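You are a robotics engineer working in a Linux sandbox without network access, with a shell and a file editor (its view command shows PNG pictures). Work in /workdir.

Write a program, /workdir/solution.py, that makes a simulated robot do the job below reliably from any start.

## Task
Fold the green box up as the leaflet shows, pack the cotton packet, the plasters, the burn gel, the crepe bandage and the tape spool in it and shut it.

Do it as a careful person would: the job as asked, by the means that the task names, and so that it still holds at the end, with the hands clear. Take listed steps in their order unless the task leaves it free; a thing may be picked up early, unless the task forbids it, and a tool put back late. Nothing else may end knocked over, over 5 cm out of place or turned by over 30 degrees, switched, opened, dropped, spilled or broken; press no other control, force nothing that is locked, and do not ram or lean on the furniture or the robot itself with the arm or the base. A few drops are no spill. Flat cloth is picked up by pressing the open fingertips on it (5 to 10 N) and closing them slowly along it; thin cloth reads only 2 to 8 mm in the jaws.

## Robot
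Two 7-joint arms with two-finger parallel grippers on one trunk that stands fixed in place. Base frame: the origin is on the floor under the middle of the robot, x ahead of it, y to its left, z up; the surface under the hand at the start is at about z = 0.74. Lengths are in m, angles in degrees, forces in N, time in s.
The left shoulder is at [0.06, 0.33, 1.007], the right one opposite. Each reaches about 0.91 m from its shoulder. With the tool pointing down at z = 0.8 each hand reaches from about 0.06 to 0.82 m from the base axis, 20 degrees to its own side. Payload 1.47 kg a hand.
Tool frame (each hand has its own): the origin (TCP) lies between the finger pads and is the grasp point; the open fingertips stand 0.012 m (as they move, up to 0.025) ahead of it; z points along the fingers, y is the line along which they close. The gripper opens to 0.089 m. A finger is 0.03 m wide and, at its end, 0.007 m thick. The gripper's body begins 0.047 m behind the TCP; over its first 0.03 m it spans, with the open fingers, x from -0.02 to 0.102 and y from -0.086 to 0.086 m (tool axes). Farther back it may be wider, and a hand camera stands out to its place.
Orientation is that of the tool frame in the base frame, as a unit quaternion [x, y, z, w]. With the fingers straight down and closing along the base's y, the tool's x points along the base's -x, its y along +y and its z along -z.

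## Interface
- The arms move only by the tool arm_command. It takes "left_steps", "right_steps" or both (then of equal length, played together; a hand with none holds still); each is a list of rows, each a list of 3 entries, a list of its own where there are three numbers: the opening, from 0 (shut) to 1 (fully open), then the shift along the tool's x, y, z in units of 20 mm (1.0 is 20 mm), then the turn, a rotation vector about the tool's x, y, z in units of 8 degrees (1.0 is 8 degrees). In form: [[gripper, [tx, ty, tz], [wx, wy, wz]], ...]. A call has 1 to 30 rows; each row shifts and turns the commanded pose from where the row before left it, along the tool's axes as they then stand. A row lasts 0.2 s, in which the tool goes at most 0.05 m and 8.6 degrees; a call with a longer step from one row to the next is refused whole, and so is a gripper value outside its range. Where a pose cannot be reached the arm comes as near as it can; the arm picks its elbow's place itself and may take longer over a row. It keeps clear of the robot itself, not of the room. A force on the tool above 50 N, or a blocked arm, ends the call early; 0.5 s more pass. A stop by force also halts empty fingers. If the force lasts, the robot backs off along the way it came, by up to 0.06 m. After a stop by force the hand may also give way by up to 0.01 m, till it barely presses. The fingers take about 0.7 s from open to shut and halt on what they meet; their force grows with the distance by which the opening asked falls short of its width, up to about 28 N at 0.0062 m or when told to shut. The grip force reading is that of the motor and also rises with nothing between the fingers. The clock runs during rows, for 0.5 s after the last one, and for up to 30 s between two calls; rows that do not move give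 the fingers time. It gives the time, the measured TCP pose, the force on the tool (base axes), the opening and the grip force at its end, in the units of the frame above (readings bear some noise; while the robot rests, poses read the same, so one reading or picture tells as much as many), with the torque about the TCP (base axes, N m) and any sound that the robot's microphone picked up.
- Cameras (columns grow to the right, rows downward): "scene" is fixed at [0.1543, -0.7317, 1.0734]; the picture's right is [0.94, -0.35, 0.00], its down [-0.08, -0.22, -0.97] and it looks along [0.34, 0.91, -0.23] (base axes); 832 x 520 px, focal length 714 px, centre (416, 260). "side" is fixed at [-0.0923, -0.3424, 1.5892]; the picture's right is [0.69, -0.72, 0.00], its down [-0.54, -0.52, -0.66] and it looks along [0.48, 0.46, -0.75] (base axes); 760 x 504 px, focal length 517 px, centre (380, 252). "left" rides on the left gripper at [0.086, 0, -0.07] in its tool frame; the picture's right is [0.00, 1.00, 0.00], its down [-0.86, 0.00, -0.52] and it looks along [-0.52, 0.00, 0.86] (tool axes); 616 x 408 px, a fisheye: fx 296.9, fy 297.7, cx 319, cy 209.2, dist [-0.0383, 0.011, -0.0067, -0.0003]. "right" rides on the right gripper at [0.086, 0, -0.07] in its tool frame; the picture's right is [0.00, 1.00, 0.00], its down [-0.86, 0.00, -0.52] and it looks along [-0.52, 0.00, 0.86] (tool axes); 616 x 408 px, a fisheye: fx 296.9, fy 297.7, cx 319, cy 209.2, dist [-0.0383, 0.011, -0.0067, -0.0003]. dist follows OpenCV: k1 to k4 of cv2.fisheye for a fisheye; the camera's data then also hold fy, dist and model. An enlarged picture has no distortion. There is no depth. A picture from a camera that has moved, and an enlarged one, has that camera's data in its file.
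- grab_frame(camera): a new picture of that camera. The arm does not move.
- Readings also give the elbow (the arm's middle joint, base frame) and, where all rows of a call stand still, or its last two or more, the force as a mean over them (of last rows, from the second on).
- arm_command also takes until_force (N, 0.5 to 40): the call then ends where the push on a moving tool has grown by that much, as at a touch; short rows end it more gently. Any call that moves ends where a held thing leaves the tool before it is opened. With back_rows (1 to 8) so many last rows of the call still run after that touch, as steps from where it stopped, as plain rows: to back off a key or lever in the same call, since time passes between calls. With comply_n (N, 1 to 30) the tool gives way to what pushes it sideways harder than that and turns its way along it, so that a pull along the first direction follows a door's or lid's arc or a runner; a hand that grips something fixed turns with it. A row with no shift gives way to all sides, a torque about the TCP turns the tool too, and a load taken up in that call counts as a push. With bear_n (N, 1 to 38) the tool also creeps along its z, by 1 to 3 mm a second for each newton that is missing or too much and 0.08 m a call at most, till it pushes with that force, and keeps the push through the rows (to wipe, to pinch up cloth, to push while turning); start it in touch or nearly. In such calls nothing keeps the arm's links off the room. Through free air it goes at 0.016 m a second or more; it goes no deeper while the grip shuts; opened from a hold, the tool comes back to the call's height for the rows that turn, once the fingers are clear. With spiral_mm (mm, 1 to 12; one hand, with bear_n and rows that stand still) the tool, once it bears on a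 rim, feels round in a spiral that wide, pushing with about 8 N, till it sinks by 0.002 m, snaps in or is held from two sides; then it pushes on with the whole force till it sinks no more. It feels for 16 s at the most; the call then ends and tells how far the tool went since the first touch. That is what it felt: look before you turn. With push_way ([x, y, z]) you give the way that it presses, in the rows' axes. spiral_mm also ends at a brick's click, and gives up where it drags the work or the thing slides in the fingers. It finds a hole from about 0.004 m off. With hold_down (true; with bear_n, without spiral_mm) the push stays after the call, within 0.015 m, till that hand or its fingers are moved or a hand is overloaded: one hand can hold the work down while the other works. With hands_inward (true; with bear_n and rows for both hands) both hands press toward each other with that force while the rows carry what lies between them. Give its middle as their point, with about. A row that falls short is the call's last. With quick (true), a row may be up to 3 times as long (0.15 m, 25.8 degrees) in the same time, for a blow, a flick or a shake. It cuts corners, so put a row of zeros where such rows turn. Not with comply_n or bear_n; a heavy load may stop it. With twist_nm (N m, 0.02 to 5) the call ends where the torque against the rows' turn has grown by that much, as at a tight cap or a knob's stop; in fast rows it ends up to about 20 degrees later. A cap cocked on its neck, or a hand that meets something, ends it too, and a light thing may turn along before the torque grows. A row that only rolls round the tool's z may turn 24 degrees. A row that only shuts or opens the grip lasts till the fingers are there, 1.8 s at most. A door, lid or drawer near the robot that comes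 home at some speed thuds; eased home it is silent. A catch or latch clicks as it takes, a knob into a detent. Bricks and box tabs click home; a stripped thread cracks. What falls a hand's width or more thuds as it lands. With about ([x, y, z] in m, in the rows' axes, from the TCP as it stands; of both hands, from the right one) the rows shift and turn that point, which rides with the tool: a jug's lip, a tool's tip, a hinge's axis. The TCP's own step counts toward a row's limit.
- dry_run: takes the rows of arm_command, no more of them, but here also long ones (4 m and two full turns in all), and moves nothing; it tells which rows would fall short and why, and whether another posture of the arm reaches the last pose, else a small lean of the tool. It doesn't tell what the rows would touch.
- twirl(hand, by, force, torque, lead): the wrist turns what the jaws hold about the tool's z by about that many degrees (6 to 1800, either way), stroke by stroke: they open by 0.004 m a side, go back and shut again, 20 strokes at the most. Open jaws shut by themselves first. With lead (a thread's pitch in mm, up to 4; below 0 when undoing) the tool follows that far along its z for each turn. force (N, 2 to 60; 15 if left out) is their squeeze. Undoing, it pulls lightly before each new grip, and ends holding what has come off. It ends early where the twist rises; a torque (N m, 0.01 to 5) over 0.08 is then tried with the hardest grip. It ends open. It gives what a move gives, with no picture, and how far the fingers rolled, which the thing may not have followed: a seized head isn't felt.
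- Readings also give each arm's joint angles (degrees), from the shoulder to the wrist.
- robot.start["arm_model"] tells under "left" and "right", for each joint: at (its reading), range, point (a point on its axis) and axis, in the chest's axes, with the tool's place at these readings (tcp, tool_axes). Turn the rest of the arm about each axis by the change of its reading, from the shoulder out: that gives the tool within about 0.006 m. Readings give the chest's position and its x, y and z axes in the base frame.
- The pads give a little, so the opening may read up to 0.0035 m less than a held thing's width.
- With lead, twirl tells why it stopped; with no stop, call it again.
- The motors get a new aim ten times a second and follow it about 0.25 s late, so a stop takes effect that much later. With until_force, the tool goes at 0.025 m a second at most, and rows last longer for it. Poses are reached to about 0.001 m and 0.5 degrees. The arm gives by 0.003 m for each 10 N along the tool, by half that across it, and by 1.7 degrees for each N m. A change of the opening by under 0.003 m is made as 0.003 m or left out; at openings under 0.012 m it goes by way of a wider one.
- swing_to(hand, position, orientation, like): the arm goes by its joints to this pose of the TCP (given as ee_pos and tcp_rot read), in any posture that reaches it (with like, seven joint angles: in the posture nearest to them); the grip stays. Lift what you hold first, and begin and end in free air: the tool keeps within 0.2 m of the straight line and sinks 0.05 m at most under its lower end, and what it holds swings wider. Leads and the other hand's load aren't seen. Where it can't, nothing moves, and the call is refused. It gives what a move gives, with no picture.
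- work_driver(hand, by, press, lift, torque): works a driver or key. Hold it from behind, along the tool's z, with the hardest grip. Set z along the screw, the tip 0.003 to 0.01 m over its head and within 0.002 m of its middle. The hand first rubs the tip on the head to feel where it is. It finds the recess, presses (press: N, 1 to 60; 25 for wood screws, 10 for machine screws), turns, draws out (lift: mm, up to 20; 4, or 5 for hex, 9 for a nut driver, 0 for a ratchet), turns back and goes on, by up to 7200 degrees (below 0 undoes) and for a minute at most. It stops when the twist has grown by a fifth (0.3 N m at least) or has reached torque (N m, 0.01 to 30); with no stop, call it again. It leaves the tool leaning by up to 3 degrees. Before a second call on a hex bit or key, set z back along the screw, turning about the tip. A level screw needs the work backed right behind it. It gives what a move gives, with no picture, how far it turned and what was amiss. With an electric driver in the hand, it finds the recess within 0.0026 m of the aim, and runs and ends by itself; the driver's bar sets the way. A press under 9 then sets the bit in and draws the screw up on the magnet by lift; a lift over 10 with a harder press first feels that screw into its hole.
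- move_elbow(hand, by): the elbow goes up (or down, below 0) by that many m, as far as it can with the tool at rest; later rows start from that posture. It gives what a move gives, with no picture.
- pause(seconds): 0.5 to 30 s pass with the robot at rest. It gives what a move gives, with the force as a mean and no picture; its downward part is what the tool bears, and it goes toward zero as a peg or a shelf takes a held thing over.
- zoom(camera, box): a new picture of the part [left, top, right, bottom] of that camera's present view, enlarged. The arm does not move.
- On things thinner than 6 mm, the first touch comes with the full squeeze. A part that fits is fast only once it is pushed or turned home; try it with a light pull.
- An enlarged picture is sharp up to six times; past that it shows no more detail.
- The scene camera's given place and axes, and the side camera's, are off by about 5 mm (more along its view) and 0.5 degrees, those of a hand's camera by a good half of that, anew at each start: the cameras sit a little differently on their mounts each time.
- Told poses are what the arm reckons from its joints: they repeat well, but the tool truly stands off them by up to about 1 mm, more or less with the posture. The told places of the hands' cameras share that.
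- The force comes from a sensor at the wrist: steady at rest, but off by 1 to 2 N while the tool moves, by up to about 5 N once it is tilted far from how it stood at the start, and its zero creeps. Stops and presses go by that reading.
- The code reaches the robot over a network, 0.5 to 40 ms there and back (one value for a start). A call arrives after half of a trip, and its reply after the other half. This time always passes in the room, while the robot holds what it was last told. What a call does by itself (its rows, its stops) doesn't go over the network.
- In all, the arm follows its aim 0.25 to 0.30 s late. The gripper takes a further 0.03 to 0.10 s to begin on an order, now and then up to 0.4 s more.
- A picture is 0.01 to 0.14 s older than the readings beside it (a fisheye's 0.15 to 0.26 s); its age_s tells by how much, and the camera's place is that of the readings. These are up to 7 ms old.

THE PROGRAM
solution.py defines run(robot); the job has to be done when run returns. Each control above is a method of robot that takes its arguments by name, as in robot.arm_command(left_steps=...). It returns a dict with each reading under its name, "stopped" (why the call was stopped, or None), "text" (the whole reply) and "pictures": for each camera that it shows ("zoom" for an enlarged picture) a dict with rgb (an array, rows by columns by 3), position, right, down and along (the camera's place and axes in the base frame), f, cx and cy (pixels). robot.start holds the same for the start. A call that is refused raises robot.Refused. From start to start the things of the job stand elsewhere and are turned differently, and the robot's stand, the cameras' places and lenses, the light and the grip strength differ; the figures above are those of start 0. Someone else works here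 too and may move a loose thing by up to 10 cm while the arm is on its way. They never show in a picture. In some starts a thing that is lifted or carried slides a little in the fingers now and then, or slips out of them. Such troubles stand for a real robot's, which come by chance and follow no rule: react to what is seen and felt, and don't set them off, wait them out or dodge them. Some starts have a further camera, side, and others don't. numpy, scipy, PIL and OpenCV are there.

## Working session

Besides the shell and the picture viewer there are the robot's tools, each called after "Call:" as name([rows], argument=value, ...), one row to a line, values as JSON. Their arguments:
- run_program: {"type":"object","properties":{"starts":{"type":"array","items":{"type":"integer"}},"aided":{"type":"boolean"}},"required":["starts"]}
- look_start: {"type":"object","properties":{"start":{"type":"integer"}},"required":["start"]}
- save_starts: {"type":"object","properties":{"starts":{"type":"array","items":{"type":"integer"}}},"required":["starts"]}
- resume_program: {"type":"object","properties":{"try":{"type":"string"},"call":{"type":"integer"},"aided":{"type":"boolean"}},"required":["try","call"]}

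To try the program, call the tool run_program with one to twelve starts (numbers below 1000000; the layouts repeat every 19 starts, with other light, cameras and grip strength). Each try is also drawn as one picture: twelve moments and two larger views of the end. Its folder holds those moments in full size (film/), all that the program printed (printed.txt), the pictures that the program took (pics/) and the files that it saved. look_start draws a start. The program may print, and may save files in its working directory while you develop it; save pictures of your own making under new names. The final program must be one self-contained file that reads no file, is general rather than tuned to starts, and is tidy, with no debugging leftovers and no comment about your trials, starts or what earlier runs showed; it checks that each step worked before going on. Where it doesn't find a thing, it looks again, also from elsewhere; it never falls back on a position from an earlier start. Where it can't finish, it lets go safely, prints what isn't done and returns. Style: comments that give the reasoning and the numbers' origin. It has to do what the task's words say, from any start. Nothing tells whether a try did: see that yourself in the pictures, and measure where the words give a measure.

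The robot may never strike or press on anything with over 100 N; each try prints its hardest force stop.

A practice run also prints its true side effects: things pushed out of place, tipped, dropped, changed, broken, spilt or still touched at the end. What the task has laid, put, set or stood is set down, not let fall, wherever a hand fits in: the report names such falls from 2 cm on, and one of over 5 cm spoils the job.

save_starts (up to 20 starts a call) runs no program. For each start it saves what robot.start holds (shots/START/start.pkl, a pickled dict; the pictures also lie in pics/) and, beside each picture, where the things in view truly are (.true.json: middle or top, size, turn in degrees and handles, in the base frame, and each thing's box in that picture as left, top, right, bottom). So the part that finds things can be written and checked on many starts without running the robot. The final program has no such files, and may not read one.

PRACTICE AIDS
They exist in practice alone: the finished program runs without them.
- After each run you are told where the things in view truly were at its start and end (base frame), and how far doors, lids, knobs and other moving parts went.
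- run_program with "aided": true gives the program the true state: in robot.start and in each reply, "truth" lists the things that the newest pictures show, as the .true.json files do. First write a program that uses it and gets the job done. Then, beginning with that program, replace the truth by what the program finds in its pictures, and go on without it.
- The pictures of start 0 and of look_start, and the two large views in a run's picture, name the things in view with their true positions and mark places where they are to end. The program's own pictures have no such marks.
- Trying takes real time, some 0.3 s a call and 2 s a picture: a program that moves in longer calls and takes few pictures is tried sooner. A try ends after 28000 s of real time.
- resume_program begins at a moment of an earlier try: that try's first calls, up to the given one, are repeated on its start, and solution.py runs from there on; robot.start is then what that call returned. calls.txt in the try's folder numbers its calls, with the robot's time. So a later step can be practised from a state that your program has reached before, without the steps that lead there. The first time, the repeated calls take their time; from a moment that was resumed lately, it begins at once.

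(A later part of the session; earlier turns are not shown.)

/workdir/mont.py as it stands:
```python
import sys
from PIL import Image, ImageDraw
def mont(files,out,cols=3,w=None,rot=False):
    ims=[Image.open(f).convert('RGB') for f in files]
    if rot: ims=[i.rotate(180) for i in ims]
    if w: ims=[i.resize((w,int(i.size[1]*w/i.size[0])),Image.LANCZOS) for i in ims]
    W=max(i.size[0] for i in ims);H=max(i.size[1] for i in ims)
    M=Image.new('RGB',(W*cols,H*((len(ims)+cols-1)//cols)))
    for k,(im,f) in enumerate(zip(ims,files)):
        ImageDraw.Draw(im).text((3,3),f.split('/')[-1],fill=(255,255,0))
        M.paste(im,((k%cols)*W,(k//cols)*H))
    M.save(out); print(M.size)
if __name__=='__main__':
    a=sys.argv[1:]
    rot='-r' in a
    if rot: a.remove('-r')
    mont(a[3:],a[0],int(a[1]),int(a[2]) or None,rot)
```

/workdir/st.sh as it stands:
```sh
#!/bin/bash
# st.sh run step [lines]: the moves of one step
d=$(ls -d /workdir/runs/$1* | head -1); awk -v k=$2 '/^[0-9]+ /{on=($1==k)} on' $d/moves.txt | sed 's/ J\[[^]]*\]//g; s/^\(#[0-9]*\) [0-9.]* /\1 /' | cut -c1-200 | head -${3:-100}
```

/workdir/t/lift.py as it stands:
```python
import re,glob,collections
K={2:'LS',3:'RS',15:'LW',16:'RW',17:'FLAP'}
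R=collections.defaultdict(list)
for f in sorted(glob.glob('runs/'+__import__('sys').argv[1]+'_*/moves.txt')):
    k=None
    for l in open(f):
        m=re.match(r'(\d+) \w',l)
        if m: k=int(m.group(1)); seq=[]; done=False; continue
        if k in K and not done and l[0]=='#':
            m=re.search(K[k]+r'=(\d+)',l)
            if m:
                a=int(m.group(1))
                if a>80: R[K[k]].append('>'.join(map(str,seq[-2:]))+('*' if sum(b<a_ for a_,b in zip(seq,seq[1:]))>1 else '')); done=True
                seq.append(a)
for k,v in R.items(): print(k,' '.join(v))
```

Call:
run_program(starts=[2001,2002,2003,2004,2005,2006,2007,2008,1015], aided=true)

```text
start 2001: the program ran to its end; ended at 857 s after 583 calls; force stops 0; side effects: none; picture: runs/127_start2001/film.png
truly, at the start (base frame, m): green box middle [0.379, 0.168, 0.741], turned -107.0 degrees; cotton packet middle [0.465, -0.063, 0.761], turned -71.0 degrees; green box inside top [0.381, 0.167, 0.743], turned -107.0 degrees; plasters middle [0.401, -0.166, 0.759], turned -85.0 degrees; burn gel middle [0.286, -0.139, 0.76], turned -75.0 degrees; crepe bandage middle [0.483, -0.157, 0.761], turned -79.0 degrees; tape spool middle [0.368, -0.073, 0.758], turned -79.0 degrees; goods board middle [0.382, -0.121, 0.744], turned -79.0 degrees; green box back wall middle [0.478, 0.137, 0.741], turned to -0.0 degrees (shut 90.0, open 0.0); green box left side middle [0.416, 0.285, 0.741], turned to -0.0 degrees (shut 90.0, open 0.0); green box left back ear middle [0.514, 0.254, 0.741], turned to 0.0 degrees (shut 90.0, open 0.0); green box right lid wing middle [0.541, -0.001, 0.741], turned to -0.0 degrees (shut 90.0, open 0.0); green box front wall middle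 [0.281, 0.198, 0.741], turned to -0.0 degrees (shut 90.0, open 0.0); green box right back ear middle [0.44, 0.02, 0.741], turned to 0.0 degrees (shut 90.0, open 0.0); green box right side middle [0.342, 0.05, 0.741], turned to 0.0 degrees (shut 90.0, open 0.0); green box lid middle [0.571, 0.107, 0.741], turned to 0.0 degrees (shut 90.0, open 0.0)
truly, at the end (base frame, m): green box middle [0.393, 0.156, 0.741], turned -90.0 degrees; cotton packet middle [0.372, 0.21, 0.755], turned 0.0 degrees; green box inside top [0.394, 0.156, 0.743], turned -90.0 degrees; plasters middle [0.369, 0.094, 0.753], turned -1.0 degrees; burn gel middle [0.381, 0.152, 0.754], turned 10.0 degrees; crepe bandage middle [0.439, 0.206, 0.755], turned 22.0 degrees; tape spool middle [0.435, 0.108, 0.752], turned -9.0 degrees; green box left lid wing middle [0.397, 0.248, 0.774], turned to 90.1 degrees (shut 90.0, open 0.0); green box right lid wing middle [0.396, 0.064, 0.774], turned to 89.1 degrees (shut 90.0, open 0.0); green box left side middle [0.393, 0.252, 0.768], turned to 91.3 degrees (shut 90.0, open 0.0); green box right side middle [0.392, 0.06, 0.768], turned to 90.9 degrees (shut 90.0, open 0.0); green box left back ear middle [0.466, 0.222, 0.767], turned to 89.5 degrees (shut 90.0, open 0.0); green box right back ear middle [0.466, 0.089, 0.768], turned to 89.5 degrees (shut 90.0, open 0.0); goods board middle [0.382, -0.121, 0.744], turned -79.0 degrees; green box lid middle [0.4, 0.156, 0.794], turned to 92.7 degrees (shut 90.0, open 0.0); green box back wall middle [0.47, 0.156, 0.768], turned to 87.6 degrees (shut 90.0, open 0.0)
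truly, parts that move: green box back wall turns from 90 (shut) to 0 (open) degrees: -0 at the start, -0.1 to 87.6 on the way, 87.6 at the end; green box left side turns from 90 (shut) to 0 (open) degrees: -0 at the start, -0 to 157.8 on the way, 91.3 at the end; green box left back ear turns from 90 (shut) to 0 (open) degrees: 0 at the start, -68.3 to 164.9 on the way, 89.5 at the end; green box right lid wing turns from 90 (shut) to 0 (open) degrees: -0 at the start, -0 to 151.8 on the way, 89.1 at the end; green box front wall turns from 90 (shut) to 0 (open) degrees: -0 at the start, -0 to 90.6 on the way, 89.5 at the end; green box right back ear turns from 90 (shut) to 0 (open) degrees: 0 at the start, -68.2 to 166.7 on the way, 89.5 at the end; green box right side turns from 90 (shut) to 0 (open) degrees: 0 at the start, 0 to 157.7 on the way, 90.9 at the end; green box lid turns from 90 (shut) to 0 (open) degrees: 0 at the start, -0.4 to 92.7 on the way, 92.7 at the end
Trouble with packing the cotton packet: a finger came down on something
The box is folded, packed and shut.

start 2002: the program ran to its end; ended at 819 s after 567 calls; force stops 0; side effects: none; picture: runs/127_start2002/film.png
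truly, at the start (base frame, m): green box middle [0.374, 0.158, 0.741], turned -100.0 degrees; cotton packet middle [0.473, -0.076, 0.761], turned -88.0 degrees; green box inside top [0.376, 0.158, 0.743], turned -100.0 degrees; plasters middle [0.382, -0.158, 0.759], turned -102.0 degrees; burn gel middle [0.279, -0.1, 0.76], turned -92.0 degrees; crepe bandage middle [0.463, -0.172, 0.761], turned -96.0 degrees; tape spool middle [0.377, -0.059, 0.758], turned -96.0 degrees; green box left lid wing middle [0.595, 0.234, 0.741], turned to 0.0 degrees (shut 90.0, open 0.0); green box lid middle [0.572, 0.124, 0.741], turned to 0.0 degrees (shut 90.0, open 0.0); green box left back ear middle [0.496, 0.262, 0.741], turned to 0.0 degrees (shut 90.0, open 0.0); green box back wall middle [0.476, 0.141, 0.741], turned to -0.0 degrees (shut 90.0, open 0.0); green box lid flap middle [0.664, 0.108, 0.741], turned to 0.0 degrees (shut 90.0, open 0.0); green box right lid wing middle [0.556, 0.013, 0.741], turned to 0.0 degrees (shut 90.0, open 0.0); green box left side middle [0.395, 0.28, 0.741], turned to 0.0 degrees (shut 90.0, open 0.0); goods board middle [0.377, -0.109, 0.744], turned -96.0 degrees; green box right back ear middle [0.454, 0.02, 0.741], turned to 0.0 degrees (shut 90.0, open 0.0)
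truly, at the end (base frame, m): green box middle [0.391, 0.156, 0.741], turned -90.0 degrees; cotton packet middle [0.37, 0.21, 0.755], turned 0.0 degrees; green box inside top [0.393, 0.156, 0.743], turned -90.0 degrees; plasters middle [0.366, 0.093, 0.753], turned 0.0 degrees; burn gel middle [0.378, 0.15, 0.754], turned 10.0 degrees; crepe bandage middle [0.435, 0.205, 0.755], turned 6.0 degrees; tape spool middle [0.43, 0.108, 0.752], turned -27.0 degrees; green box right lid wing middle [0.395, 0.064, 0.774], turned to 90.4 degrees (shut 90.0, open 0.0); green box left lid wing middle [0.395, 0.248, 0.774], turned to 89.1 degrees (shut 90.0, open 0.0); green box right side middle [0.391, 0.06, 0.768], turned to 90.9 degrees (shut 90.0, open 0.0); green box left side middle [0.391, 0.252, 0.768], turned to 90.6 degrees (shut 90.0, open 0.0); green box right back ear middle [0.465, 0.089, 0.768], turned to 89.5 degrees (shut 90.0, open 0.0); green box left back ear middle [0.465, 0.223, 0.768], turned to 89.5 degrees (shut 90.0, open 0.0); goods board middle [0.377, -0.109, 0.744], turned -96.0 degrees; green box lid middle [0.398, 0.156, 0.794], turned to 92.5 degrees (shut 90.0, open 0.0); green box back wall middle [0.469, 0.156, 0.768], turned to 87.6 degrees (shut 90.0, open 0.0)
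truly, parts that move: green box left lid wing turns from 90 (shut) to 0 (open) degrees: 0 at the start, 0 to 151.9 on the way, 89.1 at the end; green box lid turns from 90 (shut) to 0 (open) degrees: 0 at the start, -0.4 to 92.5 on the way, 92.5 at the end; green box left back ear turns from 90 (shut) to 0 (open) degrees: 0 at the start, -62.6 to 164 on the way, 89.5 at the end; green box back wall turns from 90 (shut) to 0 (open) degrees: -0 at the start, -0.4 to 87.6 on the way, 87.6 at the end; green box lid flap turns from 90 (shut) to 0 (open) degrees: 0 at the start, 0 to 103.9 on the way, 87.2 at the end; green box right lid wing turns from 90 (shut) to 0 (open) degrees: 0 at the start, 0 to 154 on the way, 90.4 at the end; green box left side turns from 90 (shut) to 0 (open) degrees: 0 at the start, 0 to 156 on the way, 90.6 at the end; green box right back ear turns from 90 (shut) to 0 (open) degrees: 0 at the start, -69.2 to 167.3 on the way, 89.5 at the end
The box is folded, packed and shut.

start 2003: the program ran to its end; ended at 832 s after 572 calls; force stops 0; side effects: none; picture: runs/127_start2003/film.png
truly, at the start (base frame, m): green box middle [0.396, 0.154, 0.741], turned -104.0 degrees; cotton packet middle [0.53, -0.088, 0.761], turned -89.0 degrees; green box inside top [0.398, 0.154, 0.743], turned -104.0 degrees; plasters middle [0.437, -0.167, 0.759], turned -103.0 degrees; burn gel middle [0.336, -0.107, 0.76], turned -93.0 degrees; crepe bandage middle [0.518, -0.183, 0.761], turned -97.0 degrees; tape spool middle [0.434, -0.068, 0.758], turned -97.0 degrees; goods board middle [0.433, -0.118, 0.744], turned -97.0 degrees; green box left side middle [0.426, 0.274, 0.741], turned to 0.0 degrees (shut 90.0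, open 0.0); green box back wall middle [0.497, 0.13, 0.741], turned to -0.0 degrees (shut 90.0, open 0.0); green box left back ear middle [0.525, 0.249, 0.741], turned to 0.0 degrees (shut 90.0, open 0.0); green box front wall middle [0.296, 0.178, 0.741], turned to -0.0 degrees (shut 90.0, open 0.0); green box left front ear middle [0.326, 0.298, 0.741], turned to -0.0 degrees (shut 90.0, open 0.0); green box wall top middle [0.267, 0.185, 0.741], turned to -0.0 degrees (shut 90.0, open 0.0); green box right back ear middle [0.467, 0.01, 0.741], turned to 0.0 degrees (shut 90.0, open 0.0); green box right side middle [0.367, 0.034, 0.741], turned to 0.0 degrees (shut 90.0, open 0.0)
truly, at the end (base frame, m): green box middle [0.393, 0.156, 0.741], turned -90.0 degrees; cotton packet middle [0.371, 0.211, 0.755], turned 0.0 degrees; green box inside top [0.395, 0.156, 0.743], turned -90.0 degrees; plasters middle [0.369, 0.095, 0.753], turned -1.0 degrees; burn gel middle [0.383, 0.151, 0.754], turned 10.0 degrees; crepe bandage middle [0.439, 0.206, 0.755], turned 5.0 degrees; tape spool middle [0.435, 0.108, 0.752], turned -27.0 degrees; green box left lid wing middle [0.398, 0.248, 0.772], turned to 90.0 degrees (shut 90.0, open 0.0); green box left side middle [0.393, 0.252, 0.768], turned to 91.3 degrees (shut 90.0, open 0.0); green box right lid wing middle [0.397, 0.064, 0.772], turned to 89.7 degrees (shut 90.0, open 0.0); green box right side middle [0.393, 0.06, 0.768], turned to 90.8 degrees (shut 90.0, open 0.0); goods board middle [0.433, -0.118, 0.744], turned -97.0 degrees; green box right back ear middle [0.466, 0.089, 0.768], turned to 89.5 degrees (shut 90.0, open 0.0); green box lid middle [0.4, 0.156, 0.793], turned to 93.8 degrees (shut 90.0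, open 0.0); green box back wall middle [0.471, 0.156, 0.768], turned to 87.7 degrees (shut 90.0, open 0.0); green box left front ear middle [0.32, 0.223, 0.767], turned to 89.6 degrees (shut 90.0, open 0.0)
truly, parts that move: green box left side turns from 90 (shut) to 0 (open) degrees: 0 at the start, 0 to 157.6 on the way, 91.3 at the end; green box back wall turns from 90 (shut) to 0 (open) degrees: -0 at the start, -0.2 to 87.7 on the way, 87.7 at the end; green box left back ear turns from 90 (shut) to 0 (open) degrees: 0 at the start, -68 to 164.2 on the way, 89.5 at the end; green box front wall turns from 90 (shut) to 0 (open) degrees: -0 at the start, -0 to 90.6 on the way, 89.5 at the end; green box left front ear turns from 90 (shut) to 0 (open) degrees: -0 at the start, -68.1 to 162.8 on the way, 89.6 at the end; green box wall top turns from 90 (shut) to 0 (open) degrees: -0 at the start, -0 to 97.8 on the way, 92.7 at the end; green box right back ear turns from 90 (shut) to 0 (open) degrees: 0 at the start, -68.4 to 167.4 on the way, 89.5 at the end; green box right side turns from 90 (shut) to 0 (open) degrees: 0 at the start, 0 to 157.8 on the way, 90.8 at the end
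The box is folded, packed and shut.

start 2004: the program ran to its end; ended at 1087 s after 859 calls; force stops 0; side effects: none; picture: runs/127_start2004/film.png
truly, at the start (base frame, m): green box middle [0.425, 0.153, 0.741], turned -107.0 degrees; cotton packet middle [0.506, -0.079, 0.761], turned -80.0 degrees; green box inside top [0.427, 0.152, 0.743], turned -107.0 degrees; plasters middle [0.427, -0.172, 0.759], turned -94.0 degrees; burn gel middle [0.318, -0.128, 0.76], turned -84.0 degrees; crepe bandage middle [0.51, -0.175, 0.761], turned -88.0 degrees; tape spool middle [0.409, -0.074, 0.758], turned -88.0 degrees; green box back wall middle [0.524, 0.122, 0.741], turned to -0.0 degrees (shut 90.0, open 0.0); green box right side middle [0.389, 0.035, 0.741], turned to 0.0 degrees (shut 90.0, open 0.0); green box front wall middle [0.326, 0.183, 0.741], turned to -0.0 degrees (shut 90.0, open 0.0); green box left side middle [0.461, 0.27, 0.741], turned to 0.0 degrees (shut 90.0, open 0.0); green box right back ear middle [0.487, 0.005, 0.741], turned to 0.0 degrees (shut 90.0, open 0.0); green box wall top middle [0.298, 0.192, 0.741], turned to -0.0 degrees (shut 90.0, open 0.0); green box left back ear middle [0.559, 0.24, 0.741], turned to 0.0 degrees (shut 90.0, open 0.0); green box right front ear middle [0.291, 0.065, 0.741], turned to -0.0 degrees (shut 90.0, open 0.0); green box lid middle [0.617, 0.093, 0.741], turned to 0.0 degrees (shut 90.0, open 0.0)
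truly, at the end (base frame, m): green box middle [0.39, 0.155, 0.741], turned -90.0 degrees; cotton packet middle [0.378, 0.028, 0.768], turned -7.0 degrees; green box inside top [0.392, 0.155, 0.743], turned -90.0 degrees; plasters middle [0.427, -0.172, 0.759], turned -94.0 degrees; burn gel middle [0.318, -0.128, 0.76], turned -84.0 degrees; crepe bandage middle [0.51, -0.175, 0.761], turned -88.0 degrees; tape spool middle [0.409, -0.074, 0.758], turned -88.0 degrees; green box left lid wing middle [0.556, 0.245, 0.835], turned to 93.2 degrees (shut 90.0, open 0.0); green box right lid wing middle [0.556, 0.063, 0.835], turned to 91.3 degrees (shut 90.0, open 0.0); green box left side middle [0.39, 0.251, 0.768], turned to 91.3 degrees (shut 90.0, open 0.0); green box left back ear middle [0.465, 0.221, 0.767], turned to 87.9 degrees (shut 90.0, open 0.0); green box lid flap middle [0.621, 0.154, 0.882], turned to 55.6 degrees (shut 90.0, open 0.0); green box right side middle [0.389, 0.059, 0.768], turned to 90.7 degrees (shut 90.0, open 0.0); green box lid middle [0.566, 0.154, 0.817], turned to -0.4 degrees (shut 90.0, open 0.0); green box right back ear middle [0.462, 0.088, 0.768], turned to 91.4 degrees (shut 90.0, open 0.0); green box left front ear middle [0.317, 0.222, 0.767], turned to 89.6 degrees (shut 90.0, open 0.0)
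truly, parts that move: green box back wall turns from 90 (shut) to 0 (open) degrees: -0 at the start, -0 to 40.9 on the way, 37.6 at the end; green box right side turns from 90 (shut) to 0 (open) degrees: 0 at the start, 0 to 157.7 on the way, 90.7 at the end; green box front wall turns from 90 (shut) to 0 (open) degrees: -0 at the start, -0 to 90.6 on the way, 89.5 at the end; green box left side turns from 90 (shut) to 0 (open) degrees: 0 at the start, 0 to 156.4 on the way, 91.3 at the end; green box right back ear turns from 90 (shut) to 0 (open) degrees: 0 at the start, -68.2 to 166.8 on the way, 91.4 at the end; green box wall top turns from 90 (shut) to 0 (open) degrees: -0 at the start, -0 to 97.6 on the way, 93.5 at the end; green box left back ear turns from 90 (shut) to 0 (open) degrees: 0 at the start, -63.8 to 163.4 on the way, 87.9 at the end; green box right front ear turns from 90 (shut) to 0 (open) degrees: -0 at the start, -68.3 to 162.1 on the way, 89.6 at the end
Trouble with packing the cotton packet: it slipped out of the fingers
Trouble with packing the cotton packet: it is nowhere to be seen
Trouble with packing the cotton packet: it is nowhere to be seen
Trouble with packing the cotton packet: it is nowhere to be seen
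Trouble with packing the cotton packet: it is nowhere to be seen
Trouble with packing the cotton packet: it is nowhere to be seen
Trouble with packing the cotton packet: it is nowhere to be seen
Trouble with packing the cotton packet: it is nowhere to be seen
Stopped: packing the cotton packet failed. Not done: packing the cotton packet; packing the plasters; making room for the burn gel; packing the burn gel; packing the crepe bandage; packing the tape spool; checking the packed goods; shutting the lid.

start 2005: the program ran to its end; ended at 823 s after 568 calls; force stops 0; side effects: none; picture: runs/127_start2005/film.png
truly, at the start (base frame, m): green box middle [0.422, 0.195, 0.741], turned -94.0 degrees; cotton packet middle [0.523, -0.044, 0.761], turned -83.0 degrees; green box inside top [0.423, 0.195, 0.743], turned -94.0 degrees; plasters middle [0.441, -0.133, 0.759], turned -97.0 degrees; burn gel middle [0.333, -0.084, 0.76], turned -87.0 degrees; crepe bandage middle [0.522, -0.14, 0.761], turned -91.0 degrees; tape spool middle [0.427, -0.035, 0.758], turned -91.0 degrees; green box right side middle [0.413, 0.073, 0.741], turned to 0.0 degrees (shut 90.0, open 0.0); green box back wall middle [0.525, 0.188, 0.741], turned to -0.0 degrees (shut 90.0, open 0.0); green box right back ear middle [0.515, 0.065, 0.741], turned to 0.0 degrees (shut 90.0, open 0.0); green box right front ear middle [0.311, 0.08, 0.741], turned to -0.0 degrees (shut 90.0, open 0.0); green box front wall middle [0.319, 0.203, 0.741], turned to -0.0 degrees (shut 90.0, open 0.0); green box wall top middle [0.289, 0.205, 0.741], turned to -0.0 degrees (shut 90.0, open 0.0); goods board middle [0.431, -0.085, 0.744], turned -91.0 degrees; green box lid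 middle [0.622, 0.181, 0.741], turned to 0.0 degrees (shut 90.0, open 0.0); green box right lid wing middle [0.618, 0.069, 0.741], turned to 0.0 degrees (shut 90.0, open 0.0)
truly, at the end (base frame, m): green box middle [0.392, 0.156, 0.741], turned -90.0 degrees; cotton packet middle [0.372, 0.21, 0.755], turned 0.0 degrees; green box inside top [0.394, 0.156, 0.743], turned -90.0 degrees; plasters middle [0.37, 0.093, 0.753], turned 0.0 degrees; burn gel middle [0.382, 0.15, 0.754], turned 10.0 degrees; crepe bandage middle [0.439, 0.205, 0.755], turned 11.0 degrees; tape spool middle [0.435, 0.107, 0.752], turned -21.0 degrees; green box left lid wing middle [0.397, 0.248, 0.774], turned to 89.6 degrees (shut 90.0, open 0.0); goods board middle [0.431, -0.085, 0.744], turned -91.0 degrees; green box right lid wing middle [0.395, 0.064, 0.774], turned to 90.6 degrees (shut 90.0, open 0.0); green box left side middle [0.393, 0.251, 0.768], turned to 91.4 degrees (shut 90.0, open 0.0); green box left back ear middle [0.466, 0.222, 0.767], turned to 89.5 degrees (shut 90.0, open 0.0); green box right side middle [0.392, 0.059, 0.768], turned to 90.3 degrees (shut 90.0, open 0.0); green box right back ear middle [0.465, 0.088, 0.768], turned to 89.5 degrees (shut 90.0, open 0.0); green box lid middle [0.399, 0.155, 0.795], turned to 92.3 degrees (shut 90.0, open 0.0); green box back wall middle [0.47, 0.155, 0.768], turned to 87.6 degrees (shut 90.0, open 0.0)
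truly, parts that move: green box right side turns from 90 (shut) to 0 (open) degrees: 0 at the start, 0 to 157.5 on the way, 90.3 at the end; green box back wall turns from 90 (shut) to 0 (open) degrees: -0 at the start, -0.4 to 87.6 on the way, 87.6 at the end; green box right back ear turns from 90 (shut) to 0 (open) degrees: 0 at the start, -67.5 to 166.3 on the way, 89.5 at the end; green box right front ear turns from 90 (shut) to 0 (open) degrees: -0 at the start, -67.5 to 163.2 on the way, 89.6 at the end; green box front wall turns from 90 (shut) to 0 (open) degrees: -0 at the start, -0 to 90.6 on the way, 89.5 at the end; green box wall top turns from 90 (shut) to 0 (open) degrees: -0 at the start, -0 to 97.8 on the way, 93.5 at the end; green box lid turns from 90 (shut) to 0 (open) degrees: 0 at the start, -0.3 to 92.3 on the way, 92.3 at the end; green box right lid wing turns from 90 (shut) to 0 (open) degrees: 0 at the start, 0 to 154.5 on the way, 90.6 at the end
The box is folded, packed and shut.

start 2006: the program ran to its end; ended at 828 s after 569 calls; force stops 0; side effects: none; picture: runs/127_start2006/film.png
truly, at the start (base frame, m): green box middle [0.443, 0.16, 0.741], turned -105.0 degrees; cotton packet middle [0.522, -0.072, 0.761], turned -76.0 degrees; green box inside top [0.445, 0.16, 0.743], turned -105.0 degrees; plasters middle [0.449, -0.169, 0.759], turned -90.0 degrees; burn gel middle [0.337, -0.132, 0.76], turned -80.0 degrees; crepe bandage middle [0.531, -0.167, 0.761], turned -84.0 degrees; tape spool middle [0.425, -0.073, 0.758], turned -84.0 degrees; goods board middle [0.434, -0.122, 0.744], turned -84.0 degrees; green box back wall middle [0.542, 0.133, 0.741], turned to -0.0 degrees (shut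 90.0, open 0.0); green box right side middle [0.41, 0.041, 0.741], turned to 0.0 degrees (shut 90.0, open 0.0); green box front wall middle [0.343, 0.188, 0.741], turned to -0.0 degrees (shut 90.0, open 0.0); green box wall top middle [0.315, 0.196, 0.741], turned to -0.0 degrees (shut 90.0, open 0.0); green box left side middle [0.476, 0.279, 0.741], turned to 0.0 degrees (shut 90.0, open 0.0); green box right back ear middle [0.509, 0.014, 0.741], turned to 0.0 degrees (shut 90.0, open 0.0); green box right front ear middle [0.311, 0.069, 0.741], turned to -0.0 degrees (shut 90.0, open 0.0); green box inner wall middle [0.286, 0.203, 0.741], turned to -0.0 degrees (shut 90.0, open 0.0)
truly, at the end (base frame, m): green box middle [0.391, 0.155, 0.741], turned -90.0 degrees; green box inside top [0.393, 0.155, 0.743], turned -90.0 degrees; plasters middle [0.37, 0.092, 0.753], turned 0.0 degrees; burn gel middle [0.379, 0.148, 0.754], turned 10.0 degrees; crepe bandage middle [0.437, 0.204, 0.755], turned 18.0 degrees; tape spool middle [0.434, 0.107, 0.752], turned -15.0 degrees; green box left lid wing middle [0.396, 0.247, 0.773], turned to 89.5 degrees (shut 90.0, open 0.0); green box right lid wing middle [0.395, 0.063, 0.773], turned to 89.0 degrees (shut 90.0, open 0.0); green box left side middle [0.391, 0.251, 0.768], turned to 91.3 degrees (shut 90.0, open 0.0); goods board middle [0.434, -0.122, 0.744], turned -84.0 degrees; green box right side middle [0.391, 0.059, 0.768], turned to 91.1 degrees (shut 90.0, open 0.0); green box left back ear middle [0.465, 0.221, 0.767], turned to 89.5 degrees (shut 90.0, open 0.0); green box right back ear middle [0.465, 0.088, 0.767], turned to 89.5 degrees (shut 90.0, open 0.0); green box lid middle [0.398, 0.155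, 0.793], turned to 93.2 degrees (shut 90.0, open 0.0); green box back wall middle [0.469, 0.155, 0.768], turned to 87.6 degrees (shut 90.0, open 0.0); green box left front ear middle [0.318, 0.222, 0.767], turned to 89.6 degrees (shut 90.0, open 0.0)
truly, parts that move: green box back wall turns from 90 (shut) to 0 (open) degrees: -0 at the start, -0.1 to 87.6 on the way, 87.6 at the end; green box right side turns from 90 (shut) to 0 (open) degrees: 0 at the start, 0 to 157.1 on the way, 91.1 at the end; green box front wall turns from 90 (shut) to 0 (open) degrees: -0 at the start, -0 to 90.6 on the way, 89.5 at the end; green box wall top turns from 90 (shut) to 0 (open) degrees: -0 at the start, -0 to 97.8 on the way, 92.3 at the end; green box left side turns from 90 (shut) to 0 (open) degrees: 0 at the start, 0 to 157.7 on the way, 91.3 at the end; green box right back ear turns from 90 (shut) to 0 (open) degrees: 0 at the start, -66 to 167.5 on the way, 89.5 at the end; green box right front ear turns from 90 (shut) to 0 (open) degrees: -0 at the start, -66 to 163.1 on the way, 89.6 at the end; green box inner wall turns from 90 (shut) to 0 (open) degrees: -0 at the start, -0.6 to 108.1 on the way, 87 at the end
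The box is folded, packed and shut.

start 2007: the program ran to its end; ended at 925 s after 631 calls; force stops 0; side effects: none; picture: runs/127_start2007/film.png
truly, at the start (base frame, m): green box middle [0.416, 0.166, 0.741], turned -76.0 degrees; cotton packet middle [0.456, -0.068, 0.761], turned -76.0 degrees; green box inside top [0.417, 0.167, 0.743], turned -76.0 degrees; plasters middle [0.384, -0.165, 0.759], turned -90.0 degrees; burn gel middle [0.271, -0.128, 0.76], turned -80.0 degrees; crepe bandage middle [0.466, -0.163, 0.761], turned -84.0 degrees; tape spool middle [0.359, -0.069, 0.758], turned -84.0 degrees; green box back wall middle [0.516, 0.192, 0.741], turned to -0.0 degrees (shut 90.0, open 0.0); green box left back ear middle [0.485, 0.311, 0.741], turned to 0.0 degrees (shut 90.0, open 0.0); green box lid middle [0.611, 0.216, 0.741], turned to 0.0 degrees (shut 90.0, open 0.0); green box left side middle [0.385, 0.286, 0.741], turned to 0.0 degrees (shut 90.0, open 0.0); green box right back ear middle [0.545, 0.072, 0.741], turned to 0.0 degrees (shut 90.0, open 0.0); green box left lid wing middle [0.586, 0.326, 0.741], turned to 0.0 degrees (shut 90.0, open 0.0); green box right side middle [0.446, 0.047, 0.741], turned to 0.0 degrees (shut 90.0, open 0.0); goods board middle [0.369, -0.118, 0.744], turned -84.0 degrees; green box right lid wing middle [0.641, 0.108, 0.741], turned to 0.0 degrees (shut 90.0, open 0.0)
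truly, at the end (base frame, m): green box middle [0.392, 0.155, 0.741], turned -90.0 degrees; cotton packet middle [0.372, 0.208, 0.755], turned 0.0 degrees; green box inside top [0.393, 0.155, 0.743], turned -90.0 degrees; plasters middle [0.369, 0.092, 0.753], turned 0.0 degrees; burn gel middle [0.38, 0.149, 0.757], turned 10.0 degrees; crepe bandage middle [0.437, 0.204, 0.755], turned 18.0 degrees; tape spool middle [0.435, 0.107, 0.752], turned -15.0 degrees; green box left lid wing middle [0.396, 0.247, 0.774], turned to 89.6 degrees (shut 90.0, open 0.0); green box right lid wing middle [0.395, 0.063, 0.774], turned to 89.4 degrees (shut 90.0, open 0.0); green box left side middle [0.392, 0.251, 0.768], turned to 91.3 degrees (shut 90.0, open 0.0); green box right side middle [0.391, 0.059, 0.768], turned to 90.8 degrees (shut 90.0, open 0.0); green box left back ear middle [0.465, 0.221, 0.767], turned to 89.5 degrees (shut 90.0, open 0.0); green box right back ear middle [0.465, 0.088, 0.768], turned to 89.5 degrees (shut 90.0, open 0.0); goods board middle [0.369, -0.118, 0.744], turned -84.0 degrees; green box lid middle [0.399, 0.155, 0.794], turned to 92.6 degrees (shut 90.0, open 0.0); green box back wall middle [0.469, 0.155, 0.768], turned to 87.6 degrees (shut 90.0, open 0.0)
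truly, parts that move: green box back wall turns from 90 (shut) to 0 (open) degrees: -0 at the start, -0.1 to 87.6 on the way, 87.6 at the end; green box left back ear turns from 90 (shut) to 0 (open) degrees: 0 at the start, -67.3 to 164.7 on the way, 89.5 at the end; green box lid turns from 90 (shut) to 0 (open) degrees: 0 at the start, -0.4 to 92.6 on the way, 92.6 at the end; green box left side turns from 90 (shut) to 0 (open) degrees: 0 at the start, 0 to 157.5 on the way, 91.3 at the end; green box right back ear turns from 90 (shut) to 0 (open) degrees: 0 at the start, -66.1 to 167.8 on the way, 89.5 at the end; green box left lid wing turns from 90 (shut) to 0 (open) degrees: 0 at the start, 0 to 152.8 on the way, 89.6 at the end; green box right side turns from 90 (shut) to 0 (open) degrees: 0 at the start, 0 to 157.1 on the way, 90.8 at the end; green box right lid wing turns from 90 (shut) to 0 (open) degrees: 0 at the start, 0 to 152.6 on the way, 89.4 at the end
Not right yet: bringing the blank into reach.
Trouble with packing the burn gel: it slipped out of the fingers
Trouble with packing the burn gel: it is no longer where it was
The box is folded, packed and shut.

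start 2008: the program ran to its end; ended at 902 s after 621 calls; force stops 0; side effects: none; picture: runs/127_start2008/film.png
truly, at the start (base frame, m): green box middle [0.394, 0.187, 0.741], turned -97.0 degrees; cotton packet middle [0.522, -0.061, 0.761], turned -83.0 degrees; green box inside top [0.396, 0.187, 0.743], turned -97.0 degrees; plasters middle [0.439, -0.15, 0.759], turned -97.0 degrees; burn gel middle [0.331, -0.101, 0.76], turned -87.0 degrees; crepe bandage middle [0.521, -0.157, 0.761], turned -91.0 degrees; tape spool middle [0.425, -0.052, 0.758], turned -91.0 degrees; goods board middle [0.429, -0.102, 0.744], turned -91.0 degrees; green box back wall middle [0.497, 0.174, 0.741], turned to -0.0 degrees (shut 90.0, open 0.0); green box right side middle [0.379, 0.065, 0.741], turned to 0.0 degrees (shut 90.0, open 0.0); green box right back ear middle [0.48, 0.052, 0.741], turned to 0.0 degrees (shut 90.0, open 0.0); green box front wall middle [0.292, 0.2, 0.741], turned to -0.0 degrees (shut 90.0, open 0.0); green box left side middle [0.41, 0.309, 0.741], turned to 0.0 degrees (shut 90.0, open 0.0); green box left back ear middle [0.511, 0.296, 0.741], turned to 0.0 degrees (shut 90.0, open 0.0); green box lid middle [0.594, 0.162, 0.741], turned to 0.0 degrees (shut 90.0, open 0.0); green box wall top middle [0.262, 0.204, 0.741], turned to -0.0 degrees (shut 90.0, open 0.0)
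truly, at the end (base frame, m): green box middle [0.393, 0.156, 0.741], turned -90.0 degrees; cotton packet middle [0.37, 0.209, 0.755], turned 0.0 degrees; green box inside top [0.394, 0.156, 0.743], turned -90.0 degrees; plasters middle [0.368, 0.093, 0.753], turned 0.0 degrees; burn gel middle [0.384, 0.15, 0.754], turned 10.0 degrees; crepe bandage middle [0.437, 0.205, 0.755], turned 57.0 degrees; tape spool middle [0.436, 0.108, 0.752], turned -21.0 degrees; green box left lid wing middle [0.397, 0.248, 0.774], turned to 90.4 degrees (shut 90.0, open 0.0); green box right lid wing middle [0.396, 0.063, 0.774], turned to 88.5 degrees (shut 90.0, open 0.0); goods board middle [0.429, -0.102, 0.744], turned -91.0 degrees; green box left side middle [0.393, 0.252, 0.768], turned to 91.4 degrees (shut 90.0, open 0.0); green box right side middle [0.392, 0.06, 0.768], turned to 90.1 degrees (shut 90.0, open 0.0); green box left back ear middle [0.466, 0.222, 0.767], turned to 89.5 degrees (shut 90.0, open 0.0); green box right back ear middle [0.466, 0.089, 0.768], turned to 89.5 degrees (shut 90.0, open 0.0); green box lid middle [0.4, 0.156, 0.794], turned to 92.7 degrees (shut 90.0, open 0.0); green box back wall middle [0.47, 0.156, 0.768], turned to 87.6 degrees (shut 90.0, open 0.0)
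truly, parts that move: green box back wall turns from 90 (shut) to 0 (open) degrees: -0 at the start, -0 to 87.6 on the way, 87.6 at the end; green box right side turns from 90 (shut) to 0 (open) degrees: 0 at the start, 0 to 157.4 on the way, 90.1 at the end; green box right back ear turns from 90 (shut) to 0 (open) degrees: 0 at the start, -67 to 168 on the way, 89.5 at the end; green box front wall turns from 90 (shut) to 0 (open) degrees: -0 at the start, -0 to 90.6 on the way, 89.5 at the end; green box left side turns from 90 (shut) to 0 (open) degrees: 0 at the start, 0 to 157.7 on the way, 91.4 at the end; green box left back ear turns from 90 (shut) to 0 (open) degrees: 0 at the start, -68.2 to 163.3 on the way, 89.5 at the end; green box lid turns from 90 (shut) to 0 (open) degrees: 0 at the start, -0.3 to 92.7 on the way, 92.7 at the end; green box wall top turns from 90 (shut) to 0 (open) degrees: -0 at the start, -0 to 97.5 on the way, 92.7 at the end
Trouble with packing the crepe bandage: it slipped out of the fingers
Trouble with packing the crepe bandage: it slipped out of the fingers
The box is folded, packed and shut.

start 1015: the program ran to its end; ended at 855 s after 589 calls; force stops 0; side effects: none; picture: runs/127_start1015/film.png
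truly, at the start (base frame, m): green box middle [0.396, 0.154, 0.741], turned -104.0 degrees; cotton packet middle [0.53, -0.088, 0.761], turned -89.0 degrees; green box inside top [0.398, 0.154, 0.743], turned -104.0 degrees; plasters middle [0.437, -0.167, 0.759], turned -103.0 degrees; burn gel middle [0.336, -0.107, 0.76], turned -93.0 degrees; crepe bandage middle [0.518, -0.183, 0.761], turned -97.0 degrees; tape spool middle [0.434, -0.068, 0.758], turned -97.0 degrees; green box back wall middle [0.497, 0.13, 0.741], turned to -0.0 degrees (shut 90.0, open 0.0); green box right side middle [0.367, 0.034, 0.741], turned to 0.0 degrees (shut 90.0, open 0.0); green box right back ear middle [0.467, 0.01, 0.741], turned to 0.0 degrees (shut 90.0, open 0.0); goods board middle [0.433, -0.118, 0.744], turned -97.0 degrees; green box left side middle [0.426, 0.274, 0.741], turned to 0.0 degrees (shut 90.0, open 0.0); green box left back ear middle [0.525, 0.249, 0.741], turned to 0.0 degrees (shut 90.0, open 0.0); green box lid middle [0.592, 0.106, 0.741], turned to 0.0 degrees (shut 90.0, open 0.0); green box front wall middle [0.296, 0.178, 0.741], turned to -0.0 degrees (shut 90.0, open 0.0); green box wall top middle [0.267, 0.185, 0.741], turned to -0.0 degrees (shut 90.0, open 0.0)
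truly, at the end (base frame, m): green box middle [0.393, 0.156, 0.741], turned -90.0 degrees; cotton packet middle [0.372, 0.21, 0.755], turned 0.0 degrees; green box inside top [0.394, 0.156, 0.743], turned -90.0 degrees; plasters middle [0.366, 0.094, 0.753], turned -1.0 degrees; burn gel middle [0.381, 0.15, 0.754], turned 10.0 degrees; crepe bandage middle [0.438, 0.206, 0.755], turned 3.0 degrees; tape spool middle [0.433, 0.108, 0.752], turned -27.0 degrees; green box left lid wing middle [0.397, 0.248, 0.774], turned to 91.4 degrees (shut 90.0, open 0.0); green box right lid wing middle [0.396, 0.064, 0.774], turned to 90.8 degrees (shut 90.0, open 0.0); green box left side middle [0.393, 0.252, 0.768], turned to 91.3 degrees (shut 90.0, open 0.0); green box right side middle [0.392, 0.06, 0.768], turned to 90.8 degrees (shut 90.0, open 0.0); goods board middle [0.433, -0.118, 0.744], turned -97.0 degrees; green box left back ear middle [0.467, 0.222, 0.767], turned to 89.5 degrees (shut 90.0, open 0.0); green box right back ear middle [0.466, 0.089, 0.768], turned to 89.5 degrees (shut 90.0, open 0.0); green box lid middle [0.4, 0.156, 0.794], turned to 92.5 degrees (shut 90.0, open 0.0); green box back wall middle [0.47, 0.156, 0.768], turned to 87.6 degrees (shut 90.0, open 0.0)
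truly, parts that move: green box back wall turns from 90 (shut) to 0 (open) degrees: -0 at the start, -0 to 87.6 on the way, 87.6 at the end; green box right side turns from 90 (shut) to 0 (open) degrees: 0 at the start, 0 to 157 on the way, 90.8 at the end; green box right back ear turns from 90 (shut) to 0 (open) degrees: 0 at the start, -65.9 to 167.6 on the way, 89.5 at the end; green box left side turns from 90 (shut) to 0 (open) degrees: 0 at the start, 0 to 157.7 on the way, 91.3 at the end; green box left back ear turns from 90 (shut) to 0 (open) degrees: 0 at the start, -68.3 to 164.8 on the way, 89.5 at the end; green box lid turns from 90 (shut) to 0 (open) degrees: 0 at the start, -0.4 to 92.6 on the way, 92.5 at the end; green box front wall turns from 90 (shut) to 0 (open) degrees: -0 at the start, -0 to 90.6 on the way, 89.5 at the end; green box wall top turns from 90 (shut) to 0 (open) degrees: -0 at the start, -0 to 97.7 on the way, 93.5 at the end
Trouble with packing the crepe bandage: it slipped out of the fingers
The box is folded, packed and shut.
```

```bash
cd /workdir && sed -i "s#glob.glob('runs/11\[2469\]_\*/moves.txt')+glob.glob('runs/121_\*/moves.txt')#glob.glob('runs/'+__import__('sys').argv[1]+'_*/moves.txt')#" t/lift.py; python3 t/lift.py 127; grep -h -A3 -E "^[23] raising" runs/127_start*/log.txt | grep -oE "[LR]BE=[-0-9]*\([-0-9]*\)" | tr '\n' ' '
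```

```text
LS 47>17 45>18 46>19 45>18 44>18 47>18 46>18 45>17 45>17
RS 43>17 45>19 44>18 45>18 46>20 44>18 44>18 44>18 42>17
LW 44>17 43>18 44>19 44>18 45>18 44>18 43>17 44>18 43>17
RW 43>18 44>18 43>18 43>18 46>20 44>19 44>18 45>20 43>18
FLAP 47>20 48>18 48>20 46>17 46>20 47>20 45>19 46>20 47>20
LBE=-38(-38) RBE=-37(-36) LBE=-39(-38) RBE=-39(-38) LBE=-34(-33) RBE=-38(-39) LBE=-37(-37) RBE=-38(-38) LBE=-34(-34) RBE=-39(-38) LBE=-38(-38) RBE=-38(-37) LBE=-38(-38) RBE=-37(-36) LBE=-37(-37) RBE=-37(-36) LBE=-38(-38) RBE=-37(-37) 
```

```bash
cd /workdir && ./st.sh 127_start2004 19 75 | tail -55 | grep -v " L \[" | cut -c1-130 | grep -E "held|moved|>>|search|hover|top|row|look" ; ls runs/127_start2004/pics | grep right.png | sed -n 48,62p | tr '\n' ' '; ls runs/127_start2004/*.jpg; grep -h -B2 "slipped" runs/1[12]*_start*/moves.txt | grep -E "^#|moved" | sed 's/ J\[[^]]*\]//g; s/ F \[[^]]*\]//' | grep "left the tool" | cut -c1-70; cat t/show.py
```

```text
   moved cotton packet [-135,61,0] 0
  look 377 [392,156,0] q0.96 err [2.2,1,0.3]
  held 57 [370.3,-17.4,0.1] (51,24) 45.0
   moved cotton packet [1,22,23] 0
   moved cotton packet [6,24,-52] 51
#380 R [-21,-20.1,79.1] F [0,-0.2,0] g47.1/0.1 row 6 (right hand): the held thing left the tool; the comma
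>> Trouble with packing the cotton packet: it slipped out of the fingers
  search 54 [380.3,22.5,-6.3] (51,24) 9.0
  hover 46 [378.9,30.5,172.7] (51,24) 9.0
  hover 48 [378.6,29.8,173] (51,24) 9.0
  hover 48 [378.7,29.3,172.9] (51,24) 9.0
  look 407 [391,155,0] q0.98 err [1.3,-1,0.2]
  top 57 [372.7,39.6,176.6] (24,51) 3.0
  hover 46 [379.3,27.6,172.9] (51,24) 9.0
  hover 47 [378.9,29.7,172.8] (51,24) 9.0
  hover 48 [378.7,29.7,172.9] (51,24) 9.0
  search 33 [395.4,-75.2,-172.8] (51,24) 9.0
  search 50 [376.8,29.7,172.9] (51,24) 9.0
  hover 47 [378.9,29.5,172.9] (51,24) 9.0
  hover 49 [378.8,29.6,172.8] (51,24) 9.0
  hover 49 [378.6,29.6,172.8] (51,24) 9.0
  search 60 [386.8,-16.4,-5.6] (24,51) 9.0
  hover 45 [378.6,22,-6] (51,24) 9.0
  hover 47 [378.5,31,172.8] (51,24) 9.0
  hover 48 [378.9,29,172.9] (51,24) 9.0
>> Trouble with packing the cotton packet: it is nowhere to be seen
442_right.png 445_right.png 448_right.png 451_right.png 454_right.png 457_right.png 461_right.png 464_right.png 467_right.png 470_right.png 473_right.png 476_right.png 479_right.png 482_right.png 485_right.png runs/127_start2004/s853_fail.jpg
#548 778.9 R [37.3,-182.9,50.7] g45.2/0.2 row 7 (right hand): the held
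#400 578.2 R [114,-224.4,56.9] g48.5/0.1 row 2 (right hand): the held 
#518 736.0 R [73.1,-317.9,49.6] g39.1/0.0 row 2 (right hand): the held
#461 664.1 R [-11.4,-140.5,78.2] g24.8/0.1 row 2 (right hand): the hel
#493 711.1 R [64.1,-332.8,49.9] g35.5/0.0 row 2 (right hand): the held
#518 750.5 R [63.7,-333,49.1] g36.0/0.1 row 2 (right hand): the held t
#485 688.2 R [128.4,-337.6,57.8] g39.4/0.0 row 2 (right hand): the hel
#380 554.2 R [-21,-20.1,79.1] g47.1/0.1 row 6 (right hand): the held t
#479 687.8 R [-12.1,-160.5,55.9] g22.7/0.1 row 12 (right hand): the he
#492 698.0 R [127.4,-311.9,58.4] g36.0/0.0 row 2 (right hand): the hel
#516 736.8 R [124.2,-312.3,49.7] g38.7/0.0 row 2 (right hand): the hel
exec(open('/workdir/t/base.py').read())
R=Run(sys.argv[1]); rows=[]
for n in map(int,sys.argv[2:]):
    r=R.L[n]; V=[R.view(n-1),R.view(n)]; g={**r['state'],**{k:a for k,(a,_) in r['creases'].items()}}
    st,q=fit(V,g,{"x":5,"y":5,"yaw":2,**{k:b for k,(_,b) in r['creases'].items()}}); print(n,round(q,2),R.err(n,st) if r['truth'] else '')
    rows.append(np.hstack([draw(v,st)[:,60:-60] for v in V]))
im=np.vstack(rows); cv2.imwrite('/tmp/a.png',cv2.resize(im,None,fx=.8,fy=.8,interpolation=cv2.INTER_AREA))
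```

```bash
cd /workdir; d=runs/127_start2004; ls $d/pics | wc -l; python3 mont.py /tmp/a.png 2 560 $d/pics/442_right.png $d/pics/445_right.png $d/s853_fail.jpg; cat t/base.py; ls t dev
```

```text
470
(1120, 740)
import glob,json,pickle,time,sys,os
for f in sorted(glob.glob('/workdir/src/p*.py')): exec(compile(open(f).read(),f,'exec'))
np.set_printoptions(precision=1,suppress=True,linewidth=200)
def rpose(s,h):
    n=SIDE[h]; A=Rotation.from_quat(s[n+'_tcp_rot']).as_matrix(); g=s[n+'_grip_width']*1000
    return np.r_[np.array(s[n+'_ee_pos'])*1000+A[:,2]*tip_lead(g),0,0,0,g]
def state0(): return {'x':400,'y':100,'yaw':0,'table':TABLE,'tipped':0,**dict.fromkeys(PANELS,0.),**dict.fromkeys(MOUNTS,0.)}
def startviews(n):
    s=pickle.load(open(f'/workdir/shots/{n}/start.pkl','rb')); T={}
    for f in glob.glob(f'/workdir/shots/{n}/pics/*.true.json'):
        d=json.load(open(f))
        for t in (d if isinstance(d,list) else d.get('things',d)):
            if 'centre' in t: T[t['name']]={**T.get(t['name'],{}),**t}
    hp={h:rpose(s,h) for h in HANDS}
    return [View(h,s['pictures'][SIDE[h]],hp) for h in HANDS],T,s
def draw(v,st,k=2):
    im=np.clip(v.rgb*170,0,255).astype(np.uint8); im[v.clear<.5]=im[v.clear<.5]//2+np.array([50,0,50],np.uint8)
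    im=cv2.resize(im,None,fx=k,fy=k,interpolation=cv2.INTER_CUBIC); o=v.outlines(st)
    for p in np.split(o,PANEL_ENDS[:-1]): cv2.polylines(im,[np.round(((p+.5)*k-.5)*8).astype(np.int32)],True,(255,255,0),1,cv2.LINE_AA,3)
    pc,n,pl,f=match_edges(v,st,5); m=edge_middles(o)[pc]
    for a,b,ok in zip(m,pl,f): cv2.circle(im,tuple(np.round((b+.5)*k-.5).astype(int).tolist()),2,(0,0,255) if ok and np.linalg.norm(a-b)<2 else (255,0,0),-1)
    return im[...,::-1]
class Run:
    def __init__(s,name):
        s.d=sorted(glob.glob(f'/workdir/runs/{name}*'))[0]; s.L={r['n']:r for r in map(eval,open(s.d+'/looks.txt'))}
        s.P=[(f,json.load(open(f))) for f in sorted(glob.glob(s.d+'/pics/*[tf]t.json')+glob.glob(s.d+'/pics/*right.json')) if '000_' not in f]
        s.P.sort(key=lambda x:int(os.path.basename(x[0]).split('_')[0])); s.F={}; i=0
        for n,r in s.L.items():
            while np.abs(np.array(s.P[i][1]['position'])*1000-r['eye']).max()>0.3: i+=1
            s.F[n]=s.P[i]; i+=1
    def view(s,n,grey=None):
        f,j=s.F[n]; r=s.L[n]
        return View(r['hand'],{**j,'rgb':cv2.imread(f[:-4]+'png')[...,::-1]},{h:np.array(p) for h,p in r['poses'].items()},grey)
    def pairs(s): return [n for n in s.L if n-1 in s.L and s.L[n]['hand']==-1 and s.L[n-1]['hand']==1]
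    def err(s,n,st):
        T=s.L[n]['truth']; fr=panel_frames(st); E=[fr['floor'][1]-np.array(T['green box']['centre'])*1000] if T['green box']['age']<4 else []
        for k in ('back wall','front wall','left side','right side')[:1 if st['tipped'] else 4]:
            t=T.get('green box '+k)
            if t and t['age']<4 and 'pivot' in t: E.append(fr[k][0][:,:2]@PANELS[k][1]+fr[k][1]-np.array(t['pivot'])*1000)
        return np.r_[np.mean(E,0)[:2],st['yaw']-T['green box']['yaw']-90]
dev:
e1.py
e2.py
e3.py
e4.py
e5.py
e6.py
film.py
final_115.py
final_120.py
harness.py
lib.py
model.py
ops.py
r.py
short.py
src_bak_099
src_bak_112
src_bak_115
src_bak_120
x.py

t:
base.py
ev.py
flat.py
g2.py
g3.py
g4.py
g5.py
g6.py
g7.py
goods0.py
goods1.py
grip.py
gv.py
held.py
iw.py
lift.py
q.py
rf.py
show.py
```

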